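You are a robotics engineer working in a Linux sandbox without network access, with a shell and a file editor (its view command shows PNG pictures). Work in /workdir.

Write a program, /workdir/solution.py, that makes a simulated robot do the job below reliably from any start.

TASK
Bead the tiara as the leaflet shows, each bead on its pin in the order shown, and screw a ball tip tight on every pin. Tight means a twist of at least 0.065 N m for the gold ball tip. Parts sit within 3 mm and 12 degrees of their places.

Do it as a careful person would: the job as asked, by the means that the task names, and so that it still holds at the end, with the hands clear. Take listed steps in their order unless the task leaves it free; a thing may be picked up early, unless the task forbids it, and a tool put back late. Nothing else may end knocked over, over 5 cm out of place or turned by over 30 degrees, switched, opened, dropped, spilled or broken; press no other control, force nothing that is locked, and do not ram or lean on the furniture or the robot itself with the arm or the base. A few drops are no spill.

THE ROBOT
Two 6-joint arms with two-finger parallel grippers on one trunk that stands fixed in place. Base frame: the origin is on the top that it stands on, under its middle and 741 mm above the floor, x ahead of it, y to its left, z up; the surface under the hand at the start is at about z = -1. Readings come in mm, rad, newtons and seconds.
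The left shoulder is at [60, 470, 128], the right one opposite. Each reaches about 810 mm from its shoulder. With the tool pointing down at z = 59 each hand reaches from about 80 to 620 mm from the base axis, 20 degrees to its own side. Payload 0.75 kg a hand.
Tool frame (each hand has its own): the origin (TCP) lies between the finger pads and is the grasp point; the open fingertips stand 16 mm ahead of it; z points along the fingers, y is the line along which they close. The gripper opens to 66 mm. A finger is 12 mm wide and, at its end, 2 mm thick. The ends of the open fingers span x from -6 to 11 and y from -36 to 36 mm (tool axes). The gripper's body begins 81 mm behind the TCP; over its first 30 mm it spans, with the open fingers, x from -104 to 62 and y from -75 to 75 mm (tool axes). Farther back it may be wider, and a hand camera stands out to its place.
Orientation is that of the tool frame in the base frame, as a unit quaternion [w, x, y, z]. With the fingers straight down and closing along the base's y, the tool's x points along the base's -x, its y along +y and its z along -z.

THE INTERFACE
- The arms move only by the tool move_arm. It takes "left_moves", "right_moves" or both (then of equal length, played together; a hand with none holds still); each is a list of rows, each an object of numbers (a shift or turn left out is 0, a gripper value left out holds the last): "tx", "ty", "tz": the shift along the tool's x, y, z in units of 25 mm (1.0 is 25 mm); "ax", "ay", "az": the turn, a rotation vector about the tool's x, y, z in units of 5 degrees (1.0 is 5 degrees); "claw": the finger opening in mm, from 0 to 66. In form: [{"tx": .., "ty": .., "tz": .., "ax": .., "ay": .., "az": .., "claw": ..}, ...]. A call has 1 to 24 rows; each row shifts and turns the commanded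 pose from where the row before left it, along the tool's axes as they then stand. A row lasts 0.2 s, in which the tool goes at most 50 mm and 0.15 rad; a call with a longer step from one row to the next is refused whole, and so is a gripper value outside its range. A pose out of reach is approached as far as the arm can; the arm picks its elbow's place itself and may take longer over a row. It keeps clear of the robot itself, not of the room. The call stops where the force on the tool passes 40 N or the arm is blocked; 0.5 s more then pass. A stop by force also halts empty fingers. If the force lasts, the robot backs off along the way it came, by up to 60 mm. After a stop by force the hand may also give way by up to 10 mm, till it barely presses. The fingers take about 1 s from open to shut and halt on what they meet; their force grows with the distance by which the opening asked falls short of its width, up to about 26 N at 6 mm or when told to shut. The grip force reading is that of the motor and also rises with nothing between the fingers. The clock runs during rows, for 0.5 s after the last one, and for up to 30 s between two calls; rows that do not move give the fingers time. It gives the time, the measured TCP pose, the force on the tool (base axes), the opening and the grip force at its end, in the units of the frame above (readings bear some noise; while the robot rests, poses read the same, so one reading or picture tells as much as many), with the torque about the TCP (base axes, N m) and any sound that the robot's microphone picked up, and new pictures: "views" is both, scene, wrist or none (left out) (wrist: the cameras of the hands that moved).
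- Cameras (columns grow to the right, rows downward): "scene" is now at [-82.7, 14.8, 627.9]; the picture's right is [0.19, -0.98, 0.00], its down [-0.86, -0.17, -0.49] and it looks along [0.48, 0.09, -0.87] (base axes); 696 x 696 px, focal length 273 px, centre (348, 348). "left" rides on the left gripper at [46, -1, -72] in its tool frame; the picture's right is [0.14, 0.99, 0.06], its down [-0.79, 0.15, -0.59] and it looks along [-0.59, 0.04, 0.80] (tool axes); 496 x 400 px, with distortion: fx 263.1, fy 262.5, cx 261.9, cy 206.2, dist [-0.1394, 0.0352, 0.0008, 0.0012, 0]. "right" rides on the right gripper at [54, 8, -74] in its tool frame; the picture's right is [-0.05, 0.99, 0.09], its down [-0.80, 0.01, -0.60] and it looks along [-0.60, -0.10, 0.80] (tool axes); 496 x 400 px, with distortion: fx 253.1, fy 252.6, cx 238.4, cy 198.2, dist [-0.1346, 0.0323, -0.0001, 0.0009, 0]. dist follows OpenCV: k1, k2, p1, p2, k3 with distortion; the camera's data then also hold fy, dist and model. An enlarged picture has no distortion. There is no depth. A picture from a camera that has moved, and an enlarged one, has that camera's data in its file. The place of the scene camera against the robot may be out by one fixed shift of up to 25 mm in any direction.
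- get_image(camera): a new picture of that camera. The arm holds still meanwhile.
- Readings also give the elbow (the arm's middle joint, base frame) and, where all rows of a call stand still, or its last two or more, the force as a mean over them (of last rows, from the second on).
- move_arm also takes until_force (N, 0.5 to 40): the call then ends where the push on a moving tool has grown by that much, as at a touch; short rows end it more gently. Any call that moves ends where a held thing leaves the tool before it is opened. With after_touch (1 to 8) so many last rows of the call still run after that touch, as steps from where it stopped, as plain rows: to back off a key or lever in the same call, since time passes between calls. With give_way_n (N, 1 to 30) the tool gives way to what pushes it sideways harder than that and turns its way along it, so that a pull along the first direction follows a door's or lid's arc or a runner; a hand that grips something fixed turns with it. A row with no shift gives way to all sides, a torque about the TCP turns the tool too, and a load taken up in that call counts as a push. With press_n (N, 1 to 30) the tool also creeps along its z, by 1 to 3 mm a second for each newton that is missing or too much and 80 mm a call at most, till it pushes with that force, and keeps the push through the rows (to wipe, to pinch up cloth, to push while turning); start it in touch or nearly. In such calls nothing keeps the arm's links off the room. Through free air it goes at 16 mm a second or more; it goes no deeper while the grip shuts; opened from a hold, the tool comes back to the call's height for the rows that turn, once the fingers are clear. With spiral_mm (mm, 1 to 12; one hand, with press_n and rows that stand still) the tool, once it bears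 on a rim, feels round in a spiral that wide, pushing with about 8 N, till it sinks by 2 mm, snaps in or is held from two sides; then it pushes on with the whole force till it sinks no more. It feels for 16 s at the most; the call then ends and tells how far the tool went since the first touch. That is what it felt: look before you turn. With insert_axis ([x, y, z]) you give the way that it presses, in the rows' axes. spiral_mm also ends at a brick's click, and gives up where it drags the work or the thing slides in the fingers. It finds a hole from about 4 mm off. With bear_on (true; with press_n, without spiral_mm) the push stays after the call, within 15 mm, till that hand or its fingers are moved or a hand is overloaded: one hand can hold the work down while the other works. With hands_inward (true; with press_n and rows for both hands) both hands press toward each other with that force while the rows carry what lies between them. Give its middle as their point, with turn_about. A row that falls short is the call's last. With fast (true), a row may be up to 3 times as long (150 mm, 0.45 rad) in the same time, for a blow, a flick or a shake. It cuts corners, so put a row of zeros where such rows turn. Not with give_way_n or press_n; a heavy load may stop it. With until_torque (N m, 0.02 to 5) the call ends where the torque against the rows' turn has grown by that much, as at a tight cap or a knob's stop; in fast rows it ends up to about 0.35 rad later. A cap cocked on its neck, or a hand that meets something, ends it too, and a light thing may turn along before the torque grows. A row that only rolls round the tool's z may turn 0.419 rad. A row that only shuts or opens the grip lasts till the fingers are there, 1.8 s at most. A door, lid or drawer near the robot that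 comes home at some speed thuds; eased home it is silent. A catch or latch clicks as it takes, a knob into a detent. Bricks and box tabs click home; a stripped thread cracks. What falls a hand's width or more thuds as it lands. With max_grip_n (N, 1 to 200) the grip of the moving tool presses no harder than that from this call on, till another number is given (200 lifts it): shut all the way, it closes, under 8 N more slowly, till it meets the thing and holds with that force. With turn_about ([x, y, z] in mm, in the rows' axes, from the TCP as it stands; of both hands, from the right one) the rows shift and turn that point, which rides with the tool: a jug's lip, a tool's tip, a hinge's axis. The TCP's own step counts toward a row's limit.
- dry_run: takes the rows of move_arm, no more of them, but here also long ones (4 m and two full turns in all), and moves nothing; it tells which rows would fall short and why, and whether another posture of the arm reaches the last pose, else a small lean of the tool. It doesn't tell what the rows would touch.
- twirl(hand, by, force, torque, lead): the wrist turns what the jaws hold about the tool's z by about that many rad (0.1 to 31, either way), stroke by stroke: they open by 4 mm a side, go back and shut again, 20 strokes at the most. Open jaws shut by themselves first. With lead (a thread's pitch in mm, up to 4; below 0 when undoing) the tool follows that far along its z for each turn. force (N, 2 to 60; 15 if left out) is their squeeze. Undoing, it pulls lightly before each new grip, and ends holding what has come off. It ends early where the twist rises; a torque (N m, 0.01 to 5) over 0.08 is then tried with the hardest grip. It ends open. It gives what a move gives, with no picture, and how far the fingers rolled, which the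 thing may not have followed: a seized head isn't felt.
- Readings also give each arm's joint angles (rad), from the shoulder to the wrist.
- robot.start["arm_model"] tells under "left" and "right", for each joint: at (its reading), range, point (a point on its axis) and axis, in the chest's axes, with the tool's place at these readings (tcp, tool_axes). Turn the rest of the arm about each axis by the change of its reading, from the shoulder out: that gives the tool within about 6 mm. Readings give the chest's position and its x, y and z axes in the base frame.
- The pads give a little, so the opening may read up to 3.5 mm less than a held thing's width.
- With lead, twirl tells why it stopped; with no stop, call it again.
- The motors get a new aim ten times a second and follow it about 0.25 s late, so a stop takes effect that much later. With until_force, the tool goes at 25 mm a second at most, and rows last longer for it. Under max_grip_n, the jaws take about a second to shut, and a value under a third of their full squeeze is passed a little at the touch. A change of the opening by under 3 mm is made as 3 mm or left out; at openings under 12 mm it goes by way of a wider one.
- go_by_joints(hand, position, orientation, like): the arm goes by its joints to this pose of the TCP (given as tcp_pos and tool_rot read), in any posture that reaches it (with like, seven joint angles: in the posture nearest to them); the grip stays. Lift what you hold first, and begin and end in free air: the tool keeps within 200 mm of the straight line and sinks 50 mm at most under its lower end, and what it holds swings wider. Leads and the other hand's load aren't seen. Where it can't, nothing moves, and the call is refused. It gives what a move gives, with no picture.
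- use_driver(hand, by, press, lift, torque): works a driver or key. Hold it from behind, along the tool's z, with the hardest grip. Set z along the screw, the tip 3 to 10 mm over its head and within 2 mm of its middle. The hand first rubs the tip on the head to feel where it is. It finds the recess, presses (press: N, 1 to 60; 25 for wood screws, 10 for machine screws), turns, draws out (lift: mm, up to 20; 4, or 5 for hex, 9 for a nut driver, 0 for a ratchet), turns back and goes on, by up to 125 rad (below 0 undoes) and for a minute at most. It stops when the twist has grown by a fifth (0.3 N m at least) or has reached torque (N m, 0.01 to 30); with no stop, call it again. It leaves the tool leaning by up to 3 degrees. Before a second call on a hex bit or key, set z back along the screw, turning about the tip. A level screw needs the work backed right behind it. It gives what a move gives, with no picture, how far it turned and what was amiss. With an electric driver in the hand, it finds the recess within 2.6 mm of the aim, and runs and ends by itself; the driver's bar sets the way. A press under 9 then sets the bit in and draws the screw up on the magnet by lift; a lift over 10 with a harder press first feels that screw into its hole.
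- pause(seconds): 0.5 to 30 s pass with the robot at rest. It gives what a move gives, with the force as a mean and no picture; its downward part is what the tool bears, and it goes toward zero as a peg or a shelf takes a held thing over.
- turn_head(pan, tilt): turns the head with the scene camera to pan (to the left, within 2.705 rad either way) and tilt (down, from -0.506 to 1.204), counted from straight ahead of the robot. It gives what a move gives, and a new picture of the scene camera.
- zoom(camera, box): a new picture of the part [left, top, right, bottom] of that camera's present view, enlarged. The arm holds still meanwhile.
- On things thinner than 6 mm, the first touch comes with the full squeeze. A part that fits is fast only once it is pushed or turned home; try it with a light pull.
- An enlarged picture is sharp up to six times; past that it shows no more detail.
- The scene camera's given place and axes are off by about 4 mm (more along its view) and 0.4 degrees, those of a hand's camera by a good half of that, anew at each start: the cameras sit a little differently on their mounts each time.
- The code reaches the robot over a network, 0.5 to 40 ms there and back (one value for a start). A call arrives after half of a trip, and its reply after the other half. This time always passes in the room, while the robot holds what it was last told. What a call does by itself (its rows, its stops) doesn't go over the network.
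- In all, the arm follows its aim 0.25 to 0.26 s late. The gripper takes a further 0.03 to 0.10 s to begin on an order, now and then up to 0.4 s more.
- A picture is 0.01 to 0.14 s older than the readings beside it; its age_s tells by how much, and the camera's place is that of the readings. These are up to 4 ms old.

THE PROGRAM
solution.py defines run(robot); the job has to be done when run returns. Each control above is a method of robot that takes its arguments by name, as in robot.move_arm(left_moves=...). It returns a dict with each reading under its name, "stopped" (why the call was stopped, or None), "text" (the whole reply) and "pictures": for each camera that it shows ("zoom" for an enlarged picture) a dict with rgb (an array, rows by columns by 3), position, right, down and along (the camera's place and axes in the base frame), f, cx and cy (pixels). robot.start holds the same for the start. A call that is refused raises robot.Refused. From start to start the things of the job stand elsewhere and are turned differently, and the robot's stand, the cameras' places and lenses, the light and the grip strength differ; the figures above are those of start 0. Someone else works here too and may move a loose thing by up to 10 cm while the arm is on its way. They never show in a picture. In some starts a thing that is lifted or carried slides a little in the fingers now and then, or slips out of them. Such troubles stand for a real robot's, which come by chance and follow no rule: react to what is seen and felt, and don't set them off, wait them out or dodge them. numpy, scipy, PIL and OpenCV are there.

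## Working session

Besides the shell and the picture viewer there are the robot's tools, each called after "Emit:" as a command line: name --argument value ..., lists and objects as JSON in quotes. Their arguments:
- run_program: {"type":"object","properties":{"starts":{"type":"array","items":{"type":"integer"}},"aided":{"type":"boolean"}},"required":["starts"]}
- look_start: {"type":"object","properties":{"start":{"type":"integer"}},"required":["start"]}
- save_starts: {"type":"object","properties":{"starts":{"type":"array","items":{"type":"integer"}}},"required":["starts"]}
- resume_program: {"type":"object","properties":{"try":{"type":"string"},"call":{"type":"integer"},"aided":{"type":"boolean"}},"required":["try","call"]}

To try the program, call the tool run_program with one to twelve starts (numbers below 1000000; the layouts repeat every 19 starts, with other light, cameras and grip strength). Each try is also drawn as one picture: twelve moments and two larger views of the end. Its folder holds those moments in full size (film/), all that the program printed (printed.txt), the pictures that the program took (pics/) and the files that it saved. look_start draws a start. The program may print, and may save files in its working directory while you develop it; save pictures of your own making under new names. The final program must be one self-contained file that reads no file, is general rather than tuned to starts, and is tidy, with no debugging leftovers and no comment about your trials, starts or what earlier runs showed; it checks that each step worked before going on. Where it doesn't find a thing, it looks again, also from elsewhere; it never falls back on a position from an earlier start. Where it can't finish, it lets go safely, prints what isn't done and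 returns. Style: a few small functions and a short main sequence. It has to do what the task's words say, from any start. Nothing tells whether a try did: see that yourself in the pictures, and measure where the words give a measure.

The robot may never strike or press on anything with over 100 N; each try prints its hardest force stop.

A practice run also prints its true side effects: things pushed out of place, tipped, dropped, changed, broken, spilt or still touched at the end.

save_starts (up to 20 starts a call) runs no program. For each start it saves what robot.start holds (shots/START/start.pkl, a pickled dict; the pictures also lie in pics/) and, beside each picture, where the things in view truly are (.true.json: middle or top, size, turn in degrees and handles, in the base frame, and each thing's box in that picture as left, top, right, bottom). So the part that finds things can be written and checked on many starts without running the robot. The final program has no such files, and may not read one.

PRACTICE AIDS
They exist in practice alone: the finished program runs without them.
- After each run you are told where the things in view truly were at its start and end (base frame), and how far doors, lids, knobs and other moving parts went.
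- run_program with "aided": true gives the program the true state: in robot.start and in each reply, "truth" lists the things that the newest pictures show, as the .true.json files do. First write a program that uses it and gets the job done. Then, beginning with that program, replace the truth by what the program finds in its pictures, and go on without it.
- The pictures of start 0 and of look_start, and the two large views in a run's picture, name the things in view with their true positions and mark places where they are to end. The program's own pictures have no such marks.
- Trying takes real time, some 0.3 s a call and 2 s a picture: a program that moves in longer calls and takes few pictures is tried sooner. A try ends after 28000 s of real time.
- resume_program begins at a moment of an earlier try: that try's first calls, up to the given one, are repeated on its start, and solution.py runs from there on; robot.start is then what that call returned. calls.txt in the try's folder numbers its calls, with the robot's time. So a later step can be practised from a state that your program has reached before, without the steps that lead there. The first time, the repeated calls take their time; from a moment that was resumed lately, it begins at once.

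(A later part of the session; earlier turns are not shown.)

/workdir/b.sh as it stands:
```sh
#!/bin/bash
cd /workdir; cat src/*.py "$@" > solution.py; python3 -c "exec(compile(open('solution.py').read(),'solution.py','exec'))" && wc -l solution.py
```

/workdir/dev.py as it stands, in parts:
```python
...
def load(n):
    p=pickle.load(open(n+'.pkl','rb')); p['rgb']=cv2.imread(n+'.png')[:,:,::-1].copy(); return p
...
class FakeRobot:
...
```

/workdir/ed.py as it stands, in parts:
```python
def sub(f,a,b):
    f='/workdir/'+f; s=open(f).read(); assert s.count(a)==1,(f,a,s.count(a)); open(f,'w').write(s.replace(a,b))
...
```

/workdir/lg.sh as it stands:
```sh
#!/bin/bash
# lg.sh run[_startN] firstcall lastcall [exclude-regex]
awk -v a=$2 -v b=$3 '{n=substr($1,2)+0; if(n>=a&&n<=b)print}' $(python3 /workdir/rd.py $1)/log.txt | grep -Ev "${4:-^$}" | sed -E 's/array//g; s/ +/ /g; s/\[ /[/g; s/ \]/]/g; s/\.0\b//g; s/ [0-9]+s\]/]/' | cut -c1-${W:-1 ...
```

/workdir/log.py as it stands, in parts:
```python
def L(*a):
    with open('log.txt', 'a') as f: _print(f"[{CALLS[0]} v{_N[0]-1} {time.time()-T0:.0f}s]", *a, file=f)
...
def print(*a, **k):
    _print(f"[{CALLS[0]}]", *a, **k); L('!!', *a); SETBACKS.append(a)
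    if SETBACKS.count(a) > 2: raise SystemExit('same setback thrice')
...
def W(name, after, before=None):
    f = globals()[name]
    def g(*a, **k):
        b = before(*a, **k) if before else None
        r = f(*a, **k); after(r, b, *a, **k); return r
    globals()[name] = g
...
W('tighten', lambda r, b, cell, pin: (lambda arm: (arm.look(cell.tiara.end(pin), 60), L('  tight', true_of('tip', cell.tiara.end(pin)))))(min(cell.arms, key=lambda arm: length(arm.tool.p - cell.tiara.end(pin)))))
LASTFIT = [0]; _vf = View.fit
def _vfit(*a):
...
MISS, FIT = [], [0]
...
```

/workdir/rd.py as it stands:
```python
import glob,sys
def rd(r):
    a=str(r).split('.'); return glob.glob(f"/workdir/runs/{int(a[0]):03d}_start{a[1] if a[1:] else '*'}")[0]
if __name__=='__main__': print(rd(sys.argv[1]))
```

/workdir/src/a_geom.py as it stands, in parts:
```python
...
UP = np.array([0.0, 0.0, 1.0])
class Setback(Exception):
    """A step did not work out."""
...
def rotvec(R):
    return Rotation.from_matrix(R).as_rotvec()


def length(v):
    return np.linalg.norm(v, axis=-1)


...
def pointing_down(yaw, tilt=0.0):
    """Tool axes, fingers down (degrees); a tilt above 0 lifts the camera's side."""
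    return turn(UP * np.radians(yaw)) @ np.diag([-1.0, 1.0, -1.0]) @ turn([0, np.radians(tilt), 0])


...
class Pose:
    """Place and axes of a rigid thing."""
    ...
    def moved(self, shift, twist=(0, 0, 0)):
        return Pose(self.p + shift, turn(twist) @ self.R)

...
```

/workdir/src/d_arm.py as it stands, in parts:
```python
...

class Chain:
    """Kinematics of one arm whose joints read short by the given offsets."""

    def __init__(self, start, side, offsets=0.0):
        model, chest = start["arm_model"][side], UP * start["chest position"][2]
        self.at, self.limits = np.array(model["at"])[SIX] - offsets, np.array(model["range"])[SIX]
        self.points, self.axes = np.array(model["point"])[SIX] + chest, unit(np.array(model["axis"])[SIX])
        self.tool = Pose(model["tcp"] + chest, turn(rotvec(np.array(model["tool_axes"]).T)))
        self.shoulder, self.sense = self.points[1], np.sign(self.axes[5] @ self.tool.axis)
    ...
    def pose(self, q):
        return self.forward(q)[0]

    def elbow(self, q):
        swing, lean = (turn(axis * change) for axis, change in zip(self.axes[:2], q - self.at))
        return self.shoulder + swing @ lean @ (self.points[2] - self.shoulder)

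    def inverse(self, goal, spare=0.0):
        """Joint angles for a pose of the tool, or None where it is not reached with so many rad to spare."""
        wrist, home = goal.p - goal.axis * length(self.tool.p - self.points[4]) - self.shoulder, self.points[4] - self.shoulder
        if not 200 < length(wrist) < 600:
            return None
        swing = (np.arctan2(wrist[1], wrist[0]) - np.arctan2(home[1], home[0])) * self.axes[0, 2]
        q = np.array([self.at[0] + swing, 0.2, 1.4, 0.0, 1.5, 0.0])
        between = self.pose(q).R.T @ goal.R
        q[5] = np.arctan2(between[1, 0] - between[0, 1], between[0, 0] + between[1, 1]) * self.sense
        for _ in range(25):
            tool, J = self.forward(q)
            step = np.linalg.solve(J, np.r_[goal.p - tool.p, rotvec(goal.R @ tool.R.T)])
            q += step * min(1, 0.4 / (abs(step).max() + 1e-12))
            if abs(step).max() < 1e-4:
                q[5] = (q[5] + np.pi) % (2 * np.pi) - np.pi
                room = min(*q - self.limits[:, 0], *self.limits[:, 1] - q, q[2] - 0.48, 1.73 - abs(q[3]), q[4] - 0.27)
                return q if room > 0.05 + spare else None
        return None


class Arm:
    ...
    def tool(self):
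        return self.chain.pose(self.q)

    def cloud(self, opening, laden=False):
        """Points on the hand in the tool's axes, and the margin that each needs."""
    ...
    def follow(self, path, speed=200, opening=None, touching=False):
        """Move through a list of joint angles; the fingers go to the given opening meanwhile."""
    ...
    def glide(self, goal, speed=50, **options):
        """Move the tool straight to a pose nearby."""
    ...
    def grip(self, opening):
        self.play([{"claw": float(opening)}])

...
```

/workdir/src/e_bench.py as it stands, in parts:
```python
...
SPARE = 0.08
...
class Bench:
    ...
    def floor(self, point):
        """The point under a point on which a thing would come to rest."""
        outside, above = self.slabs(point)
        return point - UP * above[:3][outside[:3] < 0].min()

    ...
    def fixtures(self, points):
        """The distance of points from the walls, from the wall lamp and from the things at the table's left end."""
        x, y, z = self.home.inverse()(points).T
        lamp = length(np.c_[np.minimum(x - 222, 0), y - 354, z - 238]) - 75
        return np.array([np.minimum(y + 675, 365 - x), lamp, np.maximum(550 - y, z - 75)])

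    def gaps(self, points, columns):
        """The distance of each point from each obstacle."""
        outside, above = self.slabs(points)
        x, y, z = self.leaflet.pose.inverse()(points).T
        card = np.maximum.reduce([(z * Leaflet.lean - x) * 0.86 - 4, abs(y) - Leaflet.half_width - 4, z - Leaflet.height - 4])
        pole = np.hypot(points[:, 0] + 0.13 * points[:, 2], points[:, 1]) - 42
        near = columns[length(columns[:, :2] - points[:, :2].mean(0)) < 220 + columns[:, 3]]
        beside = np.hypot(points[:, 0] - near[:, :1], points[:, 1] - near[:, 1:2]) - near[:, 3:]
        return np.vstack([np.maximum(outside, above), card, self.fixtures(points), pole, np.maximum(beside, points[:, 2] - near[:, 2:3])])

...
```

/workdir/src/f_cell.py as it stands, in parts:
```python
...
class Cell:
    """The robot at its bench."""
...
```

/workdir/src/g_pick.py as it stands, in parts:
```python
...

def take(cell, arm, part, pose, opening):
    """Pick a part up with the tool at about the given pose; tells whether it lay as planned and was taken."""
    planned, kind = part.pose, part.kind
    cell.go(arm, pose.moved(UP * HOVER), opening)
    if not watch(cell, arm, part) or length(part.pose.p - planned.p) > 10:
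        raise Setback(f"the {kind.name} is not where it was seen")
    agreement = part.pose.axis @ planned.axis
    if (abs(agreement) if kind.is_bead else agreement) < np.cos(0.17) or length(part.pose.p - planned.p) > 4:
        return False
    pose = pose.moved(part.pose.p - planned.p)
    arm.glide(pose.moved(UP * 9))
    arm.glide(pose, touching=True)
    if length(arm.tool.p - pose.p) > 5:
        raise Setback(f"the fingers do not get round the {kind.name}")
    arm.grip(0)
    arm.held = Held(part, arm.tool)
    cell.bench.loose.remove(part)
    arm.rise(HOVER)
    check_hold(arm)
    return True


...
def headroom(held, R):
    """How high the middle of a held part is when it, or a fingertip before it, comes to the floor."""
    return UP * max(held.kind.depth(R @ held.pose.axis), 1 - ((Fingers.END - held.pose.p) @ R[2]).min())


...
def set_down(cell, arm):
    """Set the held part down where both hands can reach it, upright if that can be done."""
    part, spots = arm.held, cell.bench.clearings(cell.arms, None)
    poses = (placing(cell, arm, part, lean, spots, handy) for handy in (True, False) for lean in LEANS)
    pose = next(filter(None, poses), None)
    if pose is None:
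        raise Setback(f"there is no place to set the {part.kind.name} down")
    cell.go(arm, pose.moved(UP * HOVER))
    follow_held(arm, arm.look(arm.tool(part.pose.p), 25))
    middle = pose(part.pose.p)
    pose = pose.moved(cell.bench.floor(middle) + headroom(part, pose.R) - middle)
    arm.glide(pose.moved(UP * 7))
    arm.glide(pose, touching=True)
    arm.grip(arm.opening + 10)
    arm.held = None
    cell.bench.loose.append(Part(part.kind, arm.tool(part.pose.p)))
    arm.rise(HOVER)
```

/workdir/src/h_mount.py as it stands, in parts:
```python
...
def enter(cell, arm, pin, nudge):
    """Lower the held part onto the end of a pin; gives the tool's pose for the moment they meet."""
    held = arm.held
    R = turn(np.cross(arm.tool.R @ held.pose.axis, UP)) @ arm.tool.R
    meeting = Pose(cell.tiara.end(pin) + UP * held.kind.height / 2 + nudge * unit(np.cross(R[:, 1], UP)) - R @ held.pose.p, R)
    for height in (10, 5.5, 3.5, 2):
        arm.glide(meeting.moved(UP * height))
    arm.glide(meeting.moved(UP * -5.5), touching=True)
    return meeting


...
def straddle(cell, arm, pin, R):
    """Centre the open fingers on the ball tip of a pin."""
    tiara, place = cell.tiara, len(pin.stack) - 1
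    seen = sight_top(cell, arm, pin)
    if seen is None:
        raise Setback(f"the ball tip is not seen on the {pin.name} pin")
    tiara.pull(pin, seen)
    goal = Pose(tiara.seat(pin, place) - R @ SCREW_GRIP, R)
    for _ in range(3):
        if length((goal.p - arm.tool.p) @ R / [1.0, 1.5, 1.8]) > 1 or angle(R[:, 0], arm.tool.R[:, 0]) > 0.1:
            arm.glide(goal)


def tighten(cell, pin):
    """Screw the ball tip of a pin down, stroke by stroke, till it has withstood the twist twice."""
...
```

```bash
cd /workdir && cat > en.py <<'EOF'
import glob,re,sys,numpy as np
np.set_printoptions(precision=1,suppress=True,linewidth=170)
vec=lambda s:np.array([float(x) for x in re.findall(r'-?\d+\.?\d*',s)])
R=[]
for g in sys.argv[1:]:
  for f in sorted(glob.glob('/workdir/runs/'+g+'*/log.txt')):
    for l in open(f):
        if 'STEP' in l: k=l.split('STEP')[1].strip()
        if ' plan ' in l: side=l.split('plan')[1].split()[0]
        if '  enter' in l: m=[vec(x) for x in re.findall(r'\[(.*?)\]',l.split('misses')[1])][:3]; c=l.split()[0]
        if '  slide' in l or '  start' in l: R.append((f.split('/')[-2],c,k,side,m,'True' in l))
for b in (0,1):
    rs=[r for r in R if ('ball' in r[2])==b]; d=np.array([np.hypot(*r[4][1][:2]) for r in rs]); ok=np.array([r[5] for r in rs])
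    print('tip' if b else 'bead',[(lo,int(((d>=lo)&(d<hi)).sum()),int((~ok[(d>=lo)&(d<hi)]).sum())) for lo,hi in ((0,.5),(.5,1),(1,1.4),(1.4,1.8),(1.8,9))])
for r in R:
    if not r[5] or np.hypot(*r[4][1][:2])>1.7: print(*r[:4],*r[4],r[5])
EOF
python3 en.py 039 041; grep -l "meet the robot" runs/0[34]*/log.txt; grep -h -B3 -A3 "meet the robot" runs/041*/log.txt | cut -c1-200
```

```text
bead [(0, 71, 2), (0.5, 112, 4), (1, 44, 4), (1.4, 19, 2), (1.8, 9, 2)]
tip [(0, 34, 0), (0.5, 50, 0), (1, 21, 0), (1.4, 7, 0), (1.8, 3, 1)]
039_start57 [399 blue bead centre left [-0.3 -0.1  1.7] [ 0.2 -0.2  0.2] [-0.3 -1.1 -0.1] False
039_start57 [409 blue bead centre left [0.2 0.4 0.6] [-0.1 -0.9 -0.4] [ 0.3 -1.9  1.5] False
039_start57 [419 blue bead centre left [1.2 0.7 0.7] [ 1.4 -0.   0.4] [0.  0.2 0.3] False
039_start59 [250 white bead centre left [0.6 0.1 0.6] [ 1.8  0.6 -1. ] [ 0.2  0.3 -1.1] True
039_start59 [318 blue bead centre right [ 0.4 -0.2  0.5] [ 1.7 -0.1  1. ] [-0.4 -0.4 -0.1] True
039_start60 [154 red bead left inner left [ 0.3 -0.3  0.9] [ 0.3  0.  -1.3] [ 0.4 -0.6  4. ] False
039_start62 [143 red bead right inner right [1.1 0.1 1.1] [ 1.9 -1.2  0.7] [ 1.2 -1.4  0.4] True
039_start62 [182 blue bead right outer left [ 0.9  1.  -0.5] [ 1.9 -1.   0.9] [ 1.8 -1.2  8.3] False
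039_start64 [111 blue bead left outer left [ 0.9  0.5 -0.3] [1.  0.7 0.4] [ 1.6 -0.3  6.6] False
039_start64 [397 red bead centre right [-0.2  1.4  1.1] [-0.2  1.5  2.5] [0.7 2.8 5.2] False
039_start64 [407 red bead centre right [-0.8  0.3  0.5] [-0.9  0.5 -0.4] [-1.   3.   6.7] False
039_start64 [415 red bead centre right [-1.   0.8  0.1] [-1.   0.6  1.1] [-1.1  2.9  6.5] False
039_start73 [116 red bead left inner left [ 1.8  0.7 -1.3] [ 2.   1.  -0.1] [ 1.   0.5 -0.9] True
039_start73 [605 ball tip left outer left [ 1.  -0.7  0.9] [-0.9 -1.7  1.6] [-0.6 -0.8  2.2] True
041_start58 [278 red bead centre right [1.1 0.5 3.2] [1.8 1.1 2.7] [0.4 0.9 3.8] False
041_start58 [286 red bead centre right [ 1.  -0.3 -1. ] [ 0.6 -0.9 -1.4] [-0.1  0.7  3.5] False
041_start65 [267 white bead right inner right [0.2 0.6 0.7] [-1.6  0.8 -0.8] [ 0.2  0.  -1.1] True
041_start66 [655 ball tip left outer left [ 0.1  0.2 -1.3] [-1.6 -0.7  0.7] [-0.6 -0.5  2.4] True
041_start67 [255 white bead centre right [-0.3  0.3  1.1] [-0.5 -1.9 -1.8] [-0.6  0.5  1.5] True
041_start67 [351 ball tip left inner left [1.  0.9 0.9] [ 2.   1.7 -1.1] [ 2.9 -0.9  4.9] False
041_start67 [658 ball tip right outer right [-0.3  0.7 -0.3] [ 1.9 -0.5  0.2] [ 1.3 -0.4  3.5] True
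041_start68 [140 blue bead left outer left [-1.1  0.3 -0.1] [-0.  -1.9  0.5] [ 0.4  0.9 -0.8] True
041_start70 [162 red bead right inner right [0.9 0.8 1.8] [ 1.7 -1.2 -1.6] [-0.7  0.3  1.2] True
041_start70 [243 white bead right inner right [ 1.9 -0.7 -0.9] [ 1.7 -0.2  0.6] [ 0.3 -1.2  0.6] True
041_start70 [383 blue bead centre left [0.1 1.1 1.3] [-1.9 -0.3  0.1] [-1.2 -0.6  0.9] True
041_start72 [264 white bead centre right [ 0.6 -0.1  1. ] [ 0.5 -0.3 -0.7] [-0.1  0.6  3.6] False
041_start76 [284 red bead centre right [-0.3 -0.1  0.1] [0.3 0.7 1.1] [ 0.8 -0.7  0.1] False
041_start77 [164 red bead right inner right [ 0.8 -0.8  1.5] [ 0.6 -0.5 -4.7] [ 0.7 -0.5  2.3] False
runs/030_start13/log.txt
runs/031_start13/log.txt
runs/035_start38/log.txt
runs/041_start70/log.txt
[339 v88 886s]   learn blue 0.88 [ 40.3 240.4   0.9] lean 91 az 136 lead 1.70 true[ 6.7 -0.4 -1.9] tilt 90 yaw -134.0
[343 v88 892s]  take True (array([ 1.7, -0. , 11. ]), 12.0, 27.6)
[346 v89 911s]   held 0.98 [ 1.4  0.2 10.8] moved [-0.3  0.2 -0.2] lean 17 az 14 true[ 9.9  0.3 -3.6] tilt 17 yaw -175.0
[347 v89 912s]    reply: left hand out of reach, approached as far as the arm can: row 2 (row 2: the arm would meet the robot's body; short by 7.0 mm and 0.0 rad) | left joints allow a turn about the 
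[348 v89 914s]    reply: left hand out of reach, approached as far as the arm can: row 3 (row 3: the arm would meet the robot's body; short by 7.0 mm and 0.0 rad) | left joints allow a turn about the 
[350 v89 917s]  set down [186.3 -60.7  41.4] lean 17 az 15
[353 v90 932s]   NO FIT 0.98
[353 v90 932s]   NOT SEEN blue bead [186.32 -60.74  41.44] None
```

```bash
cd /workdir && W=230 ./lg.sh 41.70 330 385 | cut -c1-200; for r in 030_start13 035_start38; do grep -h -B2 -A1 "meet the robot" runs/$r/log.txt | cut -c1-220 | head -8; done; cat > /tmp/b1.py <<'EOF'
import sys; sys.path.insert(0,'/workdir')
from col import *
d=rd('41.70'); c=Cell(FakeRobot(d+'/start.pkl'))
p=load(glob.glob(d+'/v089*.pkl')[0][:-4]); a=c.arms[0]; q=p['q']; t=a.nominal.pose(q); print(q,t.p,t.R,a.nominal.elbow(q), a.nominal.points, a.nominal.tool.p)
cl,m=a.cloud(12); P=t(cl); pole=np.hypot(P[:,0]+0.13*P[:,2],P[:,1])-42; i=(pole-m).argmin(); print(cl[i],P[i],pole[i],m[i])
EOF
python3 /tmp/b1.py
```

```text
[330 v84] slide True [-0.9 1. 0.2] [-0.9 1.5 0.4] F [-0.8, -0.1, 2.3]
[332 v85] top (([-0.9, 1.9, 0.]), 'in tool', ([4. , 0.1, 9.1])) 0.70 true[7.2 1.6 -4.2] tilt 0 yaw -124
[333 v85] STEP blue bead centre
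[335 v86] learn blue 0.68 [41.1 240.3 1.5] lean 93 az 136 lead 0.33 true[5.9 -0.3 -2.5] tilt 90 yaw -134
[337 v87] learn blue 0.84 [41.1 240.3 1.5] lean 91 az 136 lead 1.09 true[5.9 -0.3 -2.5] tilt 90 yaw -134
[337 v87] plan left tilt 19 phi -72 open 19 stage 
[339 v88] learn blue 0.88 [40.3 240.4 0.9] lean 91 az 136 lead 1.70 true[6.7 -0.4 -1.9] tilt 90 yaw -134
[343 v88] take True (([1.7, -0. , 11.]), 12, 27.6)
[346 v89] held 0.98 [1.4 0.2 10.8] moved [-0.3 0.2 -0.2] lean 17 az 14 true[9.9 0.3 -3.6] tilt 17 yaw -175
[347 v89] reply: left hand out of reach, approached as far as the arm can: row 2 (row 2: the arm would meet the robot's body; short by 7 mm and 0 rad) | left joints allow a turn about the tool's z of:
[348 v89] reply: left hand out of reach, approached as far as the arm can: row 3 (row 3: the arm would meet the robot's body; short by 7 mm and 0 rad) | left joints allow a turn about the tool's z of:
[350 v89] set down [186.3 -60.7 41.4] lean 17 az 15
[353 v90] NO FIT 0.98
[353 v90] NOT SEEN blue bead [186.32 -60.74 41.44] None
[355 v91] NO FIT 0.98
[355 v91] NOT SEEN blue bead [186.32 -60.74 41.44] None
[364 v98] survey [('yell', 175, -146, 15), ('ball', 106, -169, 15), ('ball', 149, 385, 3), ('blue', 151, -73, 15), ('ball', 38, 290, 3), ('ball', 299, -69, 15), ('ball', 333, 367, 3), ('gree', 96, 323
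[366 v99] learn blue 0.68 [149.8 -70. 14.8] lean 0 az 0 lead 0.52 true[8.2 -1. -2.8] tilt 180 yaw 39
[368 v100] learn blue 0.61 [149.8 -71.4 16.] lean 0 az 0 lead 1.06 true[8.2 0.4 -4.] tilt 180 yaw 39
[368 v100] plan left tilt 0 phi 0 open 23 direct 
[372 v101] learn blue 0.68 [149.2 -71.5 15.5] lean 0 az 0 lead 1.77 true[8.8 0.5 -3.5] tilt 180 yaw 39
[376 v101] take True (([3.9, -0. , 6.3]), 12.4, 28)
[378 v102] held 0.97 [4.1 0.2 6.] moved [0.1 0.2 -0.3] lean 1 az -124 true[7.7 0.7 -3.7] tilt 180 yaw -7
[378 v102] tiara 0.64 moved [-0.1 1.7 -0.1] -0.1 true[6.6 -0.1 -5.4] tilt 0 yaw -87
[383 v102] enter 0 misses [0.1 1.1 1.3] [-1.9 -0.3 0.1] [-1.2 -0.6 0.9] F [0.6, -0.1, 1.9]
[353 v-1 577s]    reply: left hand out of reach, approached as far as the arm can: row 14 (row 14: the arm would meet the robot's body; short by 15.0 mm and 0.0 rad) | left joints allow a turn about the tool's z of: [0.0
[354 v-1 578s]    reply: left hand out of reach, approached as far as the arm can: row 2 (row 2: the arm would meet the robot's body; short by 14.0 mm and 0.017 rad) | left joints allow a turn about the tool's z of: [0.0
[178 v52 359s]   NOT SEEN white bead [ -15.24 -364.77    6.31] None
[180 v53 363s]   learn whit 0.32 [ -15.3 -367.3    4.9] lean 71 az -89 lead 0.13 None
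[182 v53 368s]    reply: right hand out of reach, approached as far as the arm can: row 2 (row 2: the arm would meet the robot's body; short by 6.0 mm and 0.0 rad) | right joints allow a turn about the tool's z of: [0.17
[183 v54 370s]   learn whit 0.40 [ -15.6 -366.7    7.1] lean 90 az 90 lead 0.32 None
[ 1.62  0.98  0.87 -0.86  1.62  1.96] [183.7  -62.    43.53] [[-0.59 -0.24  0.77]
 [-0.14  0.97  0.19]
 [-0.79  0.   -0.61]] [ 45.19 188.52 247.06] [[ 60.  470.   80.1]
 [ 60.  470.  128.1]
 [ 36.6 475.1 433.1]
 [231.9 432.6 440.7]
 [329.5 411.3 444.6]
 [328.2 411.9 339.9]] [327.1 412.4 244.9]
[   0.   36. -235.] [ -5.7  -71.4  186.92] 31.78260612766674 18.0
```

```bash
cd /workdir && cat > e5.py <<'EOF'


def run(robot):
    cell = Cell(robot); rng = np.random.default_rng(0); out = []
    for arm in cell.arms: arm.follow([arm.park], opening=30)
    for arm in cell.arms:
        arm.follow([arm.waypoints[1]]); n = 0
        while n < 130:
            pose = Pose([rng.uniform(20, 260), rng.uniform(-200, 200), rng.uniform(5, 130)], pointing_down(rng.uniform(0, 360), rng.uniform(-62, 62)))
            q = arm.chain.inverse(pose, SPARE)
            if q is None: continue
            cl, m = arm.cloud(30); P = pose(cl); hand = (np.hypot(P[:, 0] + 0.13 * P[:, 2], P[:, 1]) - 42 - m).min()
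            F = np.linspace(arm.chain.elbow(q), pose.p - pose.axis * 200, 30); fore = np.hypot(F[:, 0] + 0.13 * F[:, 2], F[:, 1])
            if hand < 0 or fore.min() < 35 or (fore.min() > 110 and hand > 10): continue
            rows = arm.rows(arm.aim, q, 250)
            if len(rows) > 24:
                ps = [arm.nominal.pose(x) for x in np.linspace(arm.aim, q, 13)]; st = [a.inverse() * b for a, b in zip(ps, ps[1:])]
                rows = [dict(zip(("tx", "ty", "tz", "ax", "ay", "az"), np.r_[s.p / 25, np.degrees(rotvec(s.R)) / 5].tolist())) for s in st]
            try: t = robot.dry_run(**{arm.side + '_moves': rows})['text']
            except robot.Refused as e: t = 'REF ' + str(e)
            n += 1; out.append((arm.side, q, hand, fore.min(), F[fore.argmin()], fore.argmin(), t))
        arm.follow([arm.park])
    pickle.dump(out, open('dry.pkl', 'wb'))
EOF
./b.sh dbg.py e5.py
```

```text
1552 solution.py
```

Emit:
run_program --starts '[70]' --aided true

```text
start 70: the program ran to its end; ended at 33 s after 266 calls; force stops 0; side effects: none; picture: runs/045_start70/film.png
truly, at the start (base frame, mm): large purple bead middle [159.0, 233.0, 12.0], turned 23.0 degrees; white bead middle [67.0, 196.0, 9.0], turned 158.0 degrees; red bead middle [124.0, 181.0, 11.0], turned -102.0 degrees; long blue bead middle [129.0, 29.0, 10.0], turned 52.0 degrees; red bead middle [96.0, 61.0, 11.0], turned -36.0 degrees; white bead middle [269.0, -179.0, 9.0], turned -100.0 degrees; red bead middle [239.0, -123.0, 11.0], turned 21.0 degrees; white bead middle [247.0, 204.0, 9.0], turned 177.0 degrees; long blue bead middle [47.0, 240.0, -1.0], turned -134.0 degrees; long blue bead middle [219.0, 403.0, -2.0], turned 46.0 degrees; gold ball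 tip middle [336.0, 366.0, -1.0], turned -90.0 degrees; gold ball tip middle [307.0, -67.0, 10.0], turned 147.0 degrees; gold ball tip middle [45.0, 289.0, -1.0], turned -103.0 degrees; gold ball tip middle [116.0, -167.0, 10.0], turned 138.0 degrees; gold ball tip middle [153.0, 381.0, -1.0], turned -31.0 degrees; green bead middle [103.0, 321.0, 11.0], turned -87.0 degrees
truly, at the end (base frame, mm): large purple bead middle [159.0, 233.0, 12.0], turned 23.0 degrees; white bead middle [67.0, 196.0, 9.0], turned 158.0 degrees; red bead middle [124.0, 181.0, 11.0], turned -102.0 degrees; long blue bead middle [129.0, 29.0, 10.0], turned 52.0 degrees; red bead middle [96.0, 61.0, 11.0], turned -36.0 degrees; white bead middle [269.0, -179.0, 9.0], turned -100.0 degrees; red bead middle [239.0, -123.0, 11.0], turned 21.0 degrees; white bead middle [247.0, 204.0, 9.0], turned 177.0 degrees; long blue bead middle [47.0, 240.0, -1.0], turned -134.0 degrees; long blue bead middle [219.0, 403.0, -2.0], turned 46.0 degrees; gold ball tip middle [336.0, 366.0, -1.0], turned -90.0 degrees; gold ball tip middle [307.0, -67.0, 10.0], turned 147.0 degrees; gold ball tip middle [45.0, 289.0, -1.0], turned -103.0 degrees; gold ball tip middle [116.0, -167.0, 10.0], turned 138.0 degrees; gold ball tip middle [153.0, 381.0, -1.0], turned -31.0 degrees; green bead middle [103.0, 321.0, 11.0], turned -87.0 degrees
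```

```bash
cd /workdir && python3 - <<'EOF'
import pickle,numpy as np,collections,re
np.set_printoptions(precision=2,suppress=True,linewidth=170)
o=pickle.load(open('runs/045_start70/dry.pkl','rb'))
print(collections.Counter(re.sub(r'[\d.]+','#',r[-1])[:110] for r in o).most_common(5))
bad=[r for r in o if 'body' in r[-1]]; good=[r for r in o if 'body' not in r[-1]]
print(len(bad),len(good))
for r in sorted(bad,key=lambda r:-r[3])[:14]: print('bad',r[0],round(r[2]),round(r[3]),r[4].round(),r[5])
for r in sorted(good,key=lambda r:r[3])[:10]: print('ok',r[0],round(r[2]),round(r[3]),r[4].round(),r[5])
EOF
```

```text
[('every row is in reach', 250), ("left hand would fall short: row # (row #: the arm would meet the robot's body; short by # mm and # rad; anothe", 4), ("left hand would fall short: row # (row #: the arm would meet the robot's body; short by # mm and # rad; no cle", 2), ("left hand would fall short: row #, # (row #: the arm would meet the robot's body; short by # mm and # rad; no ", 1), ("right hand would fall short: row #, # (row #: the arm would meet the robot's body; short by # mm and # rad; no", 1)]
10 250
bad right 7 230 [195. -83. 153.] 29
bad left 5 204 [176.  44. 180.] 16
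bad left 3 201 [177.  30. 170.] 28
bad left 6 194 [165.  37. 199.] 17
bad right 0 159 [131. -13. 209.] 20
bad right 0 95 [ 34. -78. 167.] 29
bad left 19 55 [ 28.  -7. 207.] 19
bad left 5 49 [ 22.  -8. 203.] 19
bad left 25 46 [ 23.  -4. 177.] 18
bad left 2 45 [ 13.  -5. 245.] 19
ok right 15 57 [ 30.   3. 213.] 18
ok left 11 58 [ 26.  -5. 244.] 19
ok right 21 59 [ 27.   6. 245.] 19
ok right 3 61 [ 33.  10. 210.] 19
ok right 13 62 [ 34.   8. 211.] 20
ok left 11 64 [ 34.  -4. 232.] 19
ok right 18 64 [ 34.   4. 233.] 19
ok left 1 68 [ 42.  -5. 201.] 22
ok right 27 70 [ 47.   6. 180.] 18
ok right 10 72 [ 49.   5. 175.] 21
```

```bash
cd /workdir && cat > /tmp/b2.py <<'EOF'
import sys; sys.path.insert(0,'/workdir')
from col import *
import re
c=Cell(FakeRobot(rd('41.70')+'/start.pkl'))
o=pickle.load(open('runs/045_start70/dry.pkl','rb'))
print(sum(r[2]<10 for r in o))
for r in o:
    a=c.arms[r[0]=='right']; t=a.chain.pose(r[1]); cl,m=a.cloud(30); P=t(cl); g=np.hypot(P[:,0]+0.13*P[:,2],P[:,1])-42-m; i=g.argmin()
    mount=(np.maximum(np.hypot(P[:,0],P[:,1])-56,P[:,2]-50)-m).min()
    if 'body' in r[-1] and r[3]>70: print(r[0],round(r[2]),cl[i],P[i].round(),'mount',round(mount),'minz',P[:,2].min().round(),t.p.round(),re.search(r'row [\d, ]+\(.*?rad',r[-1])[0][-60:], re.search(r'row [\d, ]+',r[-1])[0])
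EOF
python3 /tmp/b2.py
```

```text
223
left 5 [-1.6 15.  15. ] [ 36. -30.  14.] mount -10 minz 6.0 [ 54. -20.  21.]  would meet the robot's body; short by 17.0 mm and 0.227 rad row 11, 12 
left 3 [ 32. -43. -36.] [37. 17. 65.] mount -9 minz 5.0 [48. 58. 17.]  would meet the robot's body; short by 11.0 mm and 0.035 rad row 7 
left 6 [  8.2 -16.7  15. ] [45. -0. 21.] mount -11 minz 6.0 [68.  4. 25.]  would meet the robot's body; short by 25.0 mm and 0.105 rad row 8 
right 0 [ 65.12 -14.1  -64.65] [26. 30. 97.] mount -13 minz -6.0 [43. 49.  8.] m would meet the robot's body; short by 6.0 mm and 0.017 rad row 6, 7 
right 7 [ 8.2 16.7 15. ] [ 18. -44.  36.] mount -10 minz 2.0 [ 33. -62.  38.] m would meet the robot's body; short by 15.0 mm and 0.07 rad row 8 
right 0 [ -36.  -36. -175.] [ 16. -46. 124.] mount -8 minz 18.0 [175.  14.  60.]  would meet the robot's body; short by 19.0 mm and 0.209 rad row 12 
```

```bash
cd /workdir && python3 - <<'EOF'
from ed import *
sub('src/d_arm.py','''                return q if room > 0.05 + spare else None
''','''                forearm = np.linspace(self.elbow(q), self.shoulder + wrist, 20)
                return q if room > 0.05 + spare and from_pole(forearm).min() > 28 else None
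''')
sub('src/d_arm.py','''class Chain:''','''def from_pole(points):
    """The distance of points from the pole that carries the head."""
    return np.hypot(points[:, 0] + 0.13 * points[:, 2], points[:, 1]) - 42


class Chain:''')
sub('src/e_bench.py','''        pole = np.hypot(points[:, 0] + 0.13 * points[:, 2], points[:, 1]) - 42
''','')
sub('src/e_bench.py',"self.fixtures(points), pole, np","self.fixtures(points), from_pole(points), np")
sub('src/g_pick.py','''    pose = pose.moved(part.pose.p - planned.p)
    arm.glide(pose.moved(UP * 9))
    arm.glide(pose, touching=True)
    if length(arm.tool.p - pose.p) > 5:
        raise Setback(f"the fingers do not get round the {kind.name}")
    arm.grip(0)
''','''    descend(cell, arm, pose.moved(part.pose.p - planned.p))
    arm.grip(0)
''')
sub('src/g_pick.py','''def take(cell''','''def descend(cell, arm, pose):
    """Lower a tool to a pose at the floor; one that it does not get to is not tried again."""
    arm.glide(pose.moved(UP * 8))
    arm.glide(pose, touching=True)
    if length(arm.tool.p - pose.p) > 7:
        cell.bench.shunned.append(pose)
        raise Setback(f"the {arm.side} hand does not get down")


def take(cell''')
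sub('src/g_pick.py','''    pose = pose.moved(cell.bench.floor(middle) + headroom(part, pose.R) - middle)
    arm.glide(pose.moved(UP * 7))
    arm.glide(pose, touching=True)
''','''    descend(cell, arm, pose.moved(cell.bench.floor(middle) + headroom(part, pose.R) - middle))
''')
sub('src/h_mount.py','''    for height in (10, 5.5, 3.5, 2):
        arm.glide(meeting.moved(UP * height))
''','''    for _ in range(3):
        for height in (10, 5.5, 3.5, 2):
            arm.glide(meeting.moved(UP * height))
        if length((arm.tool.p - meeting.p)[:2]) < 1.7:
            break
''')
sub('log.py',"LASTFIT = [0];","W('descend', lambda r, b, cell, arm, pose: L('  down', MISS[-1].round(1), 'F', arm.reply[arm.side + '_contact_force']))\nLASTFIT = [0];")
EOF
./b.sh dbg.py log.py
```

```text
1630 solution.py
```

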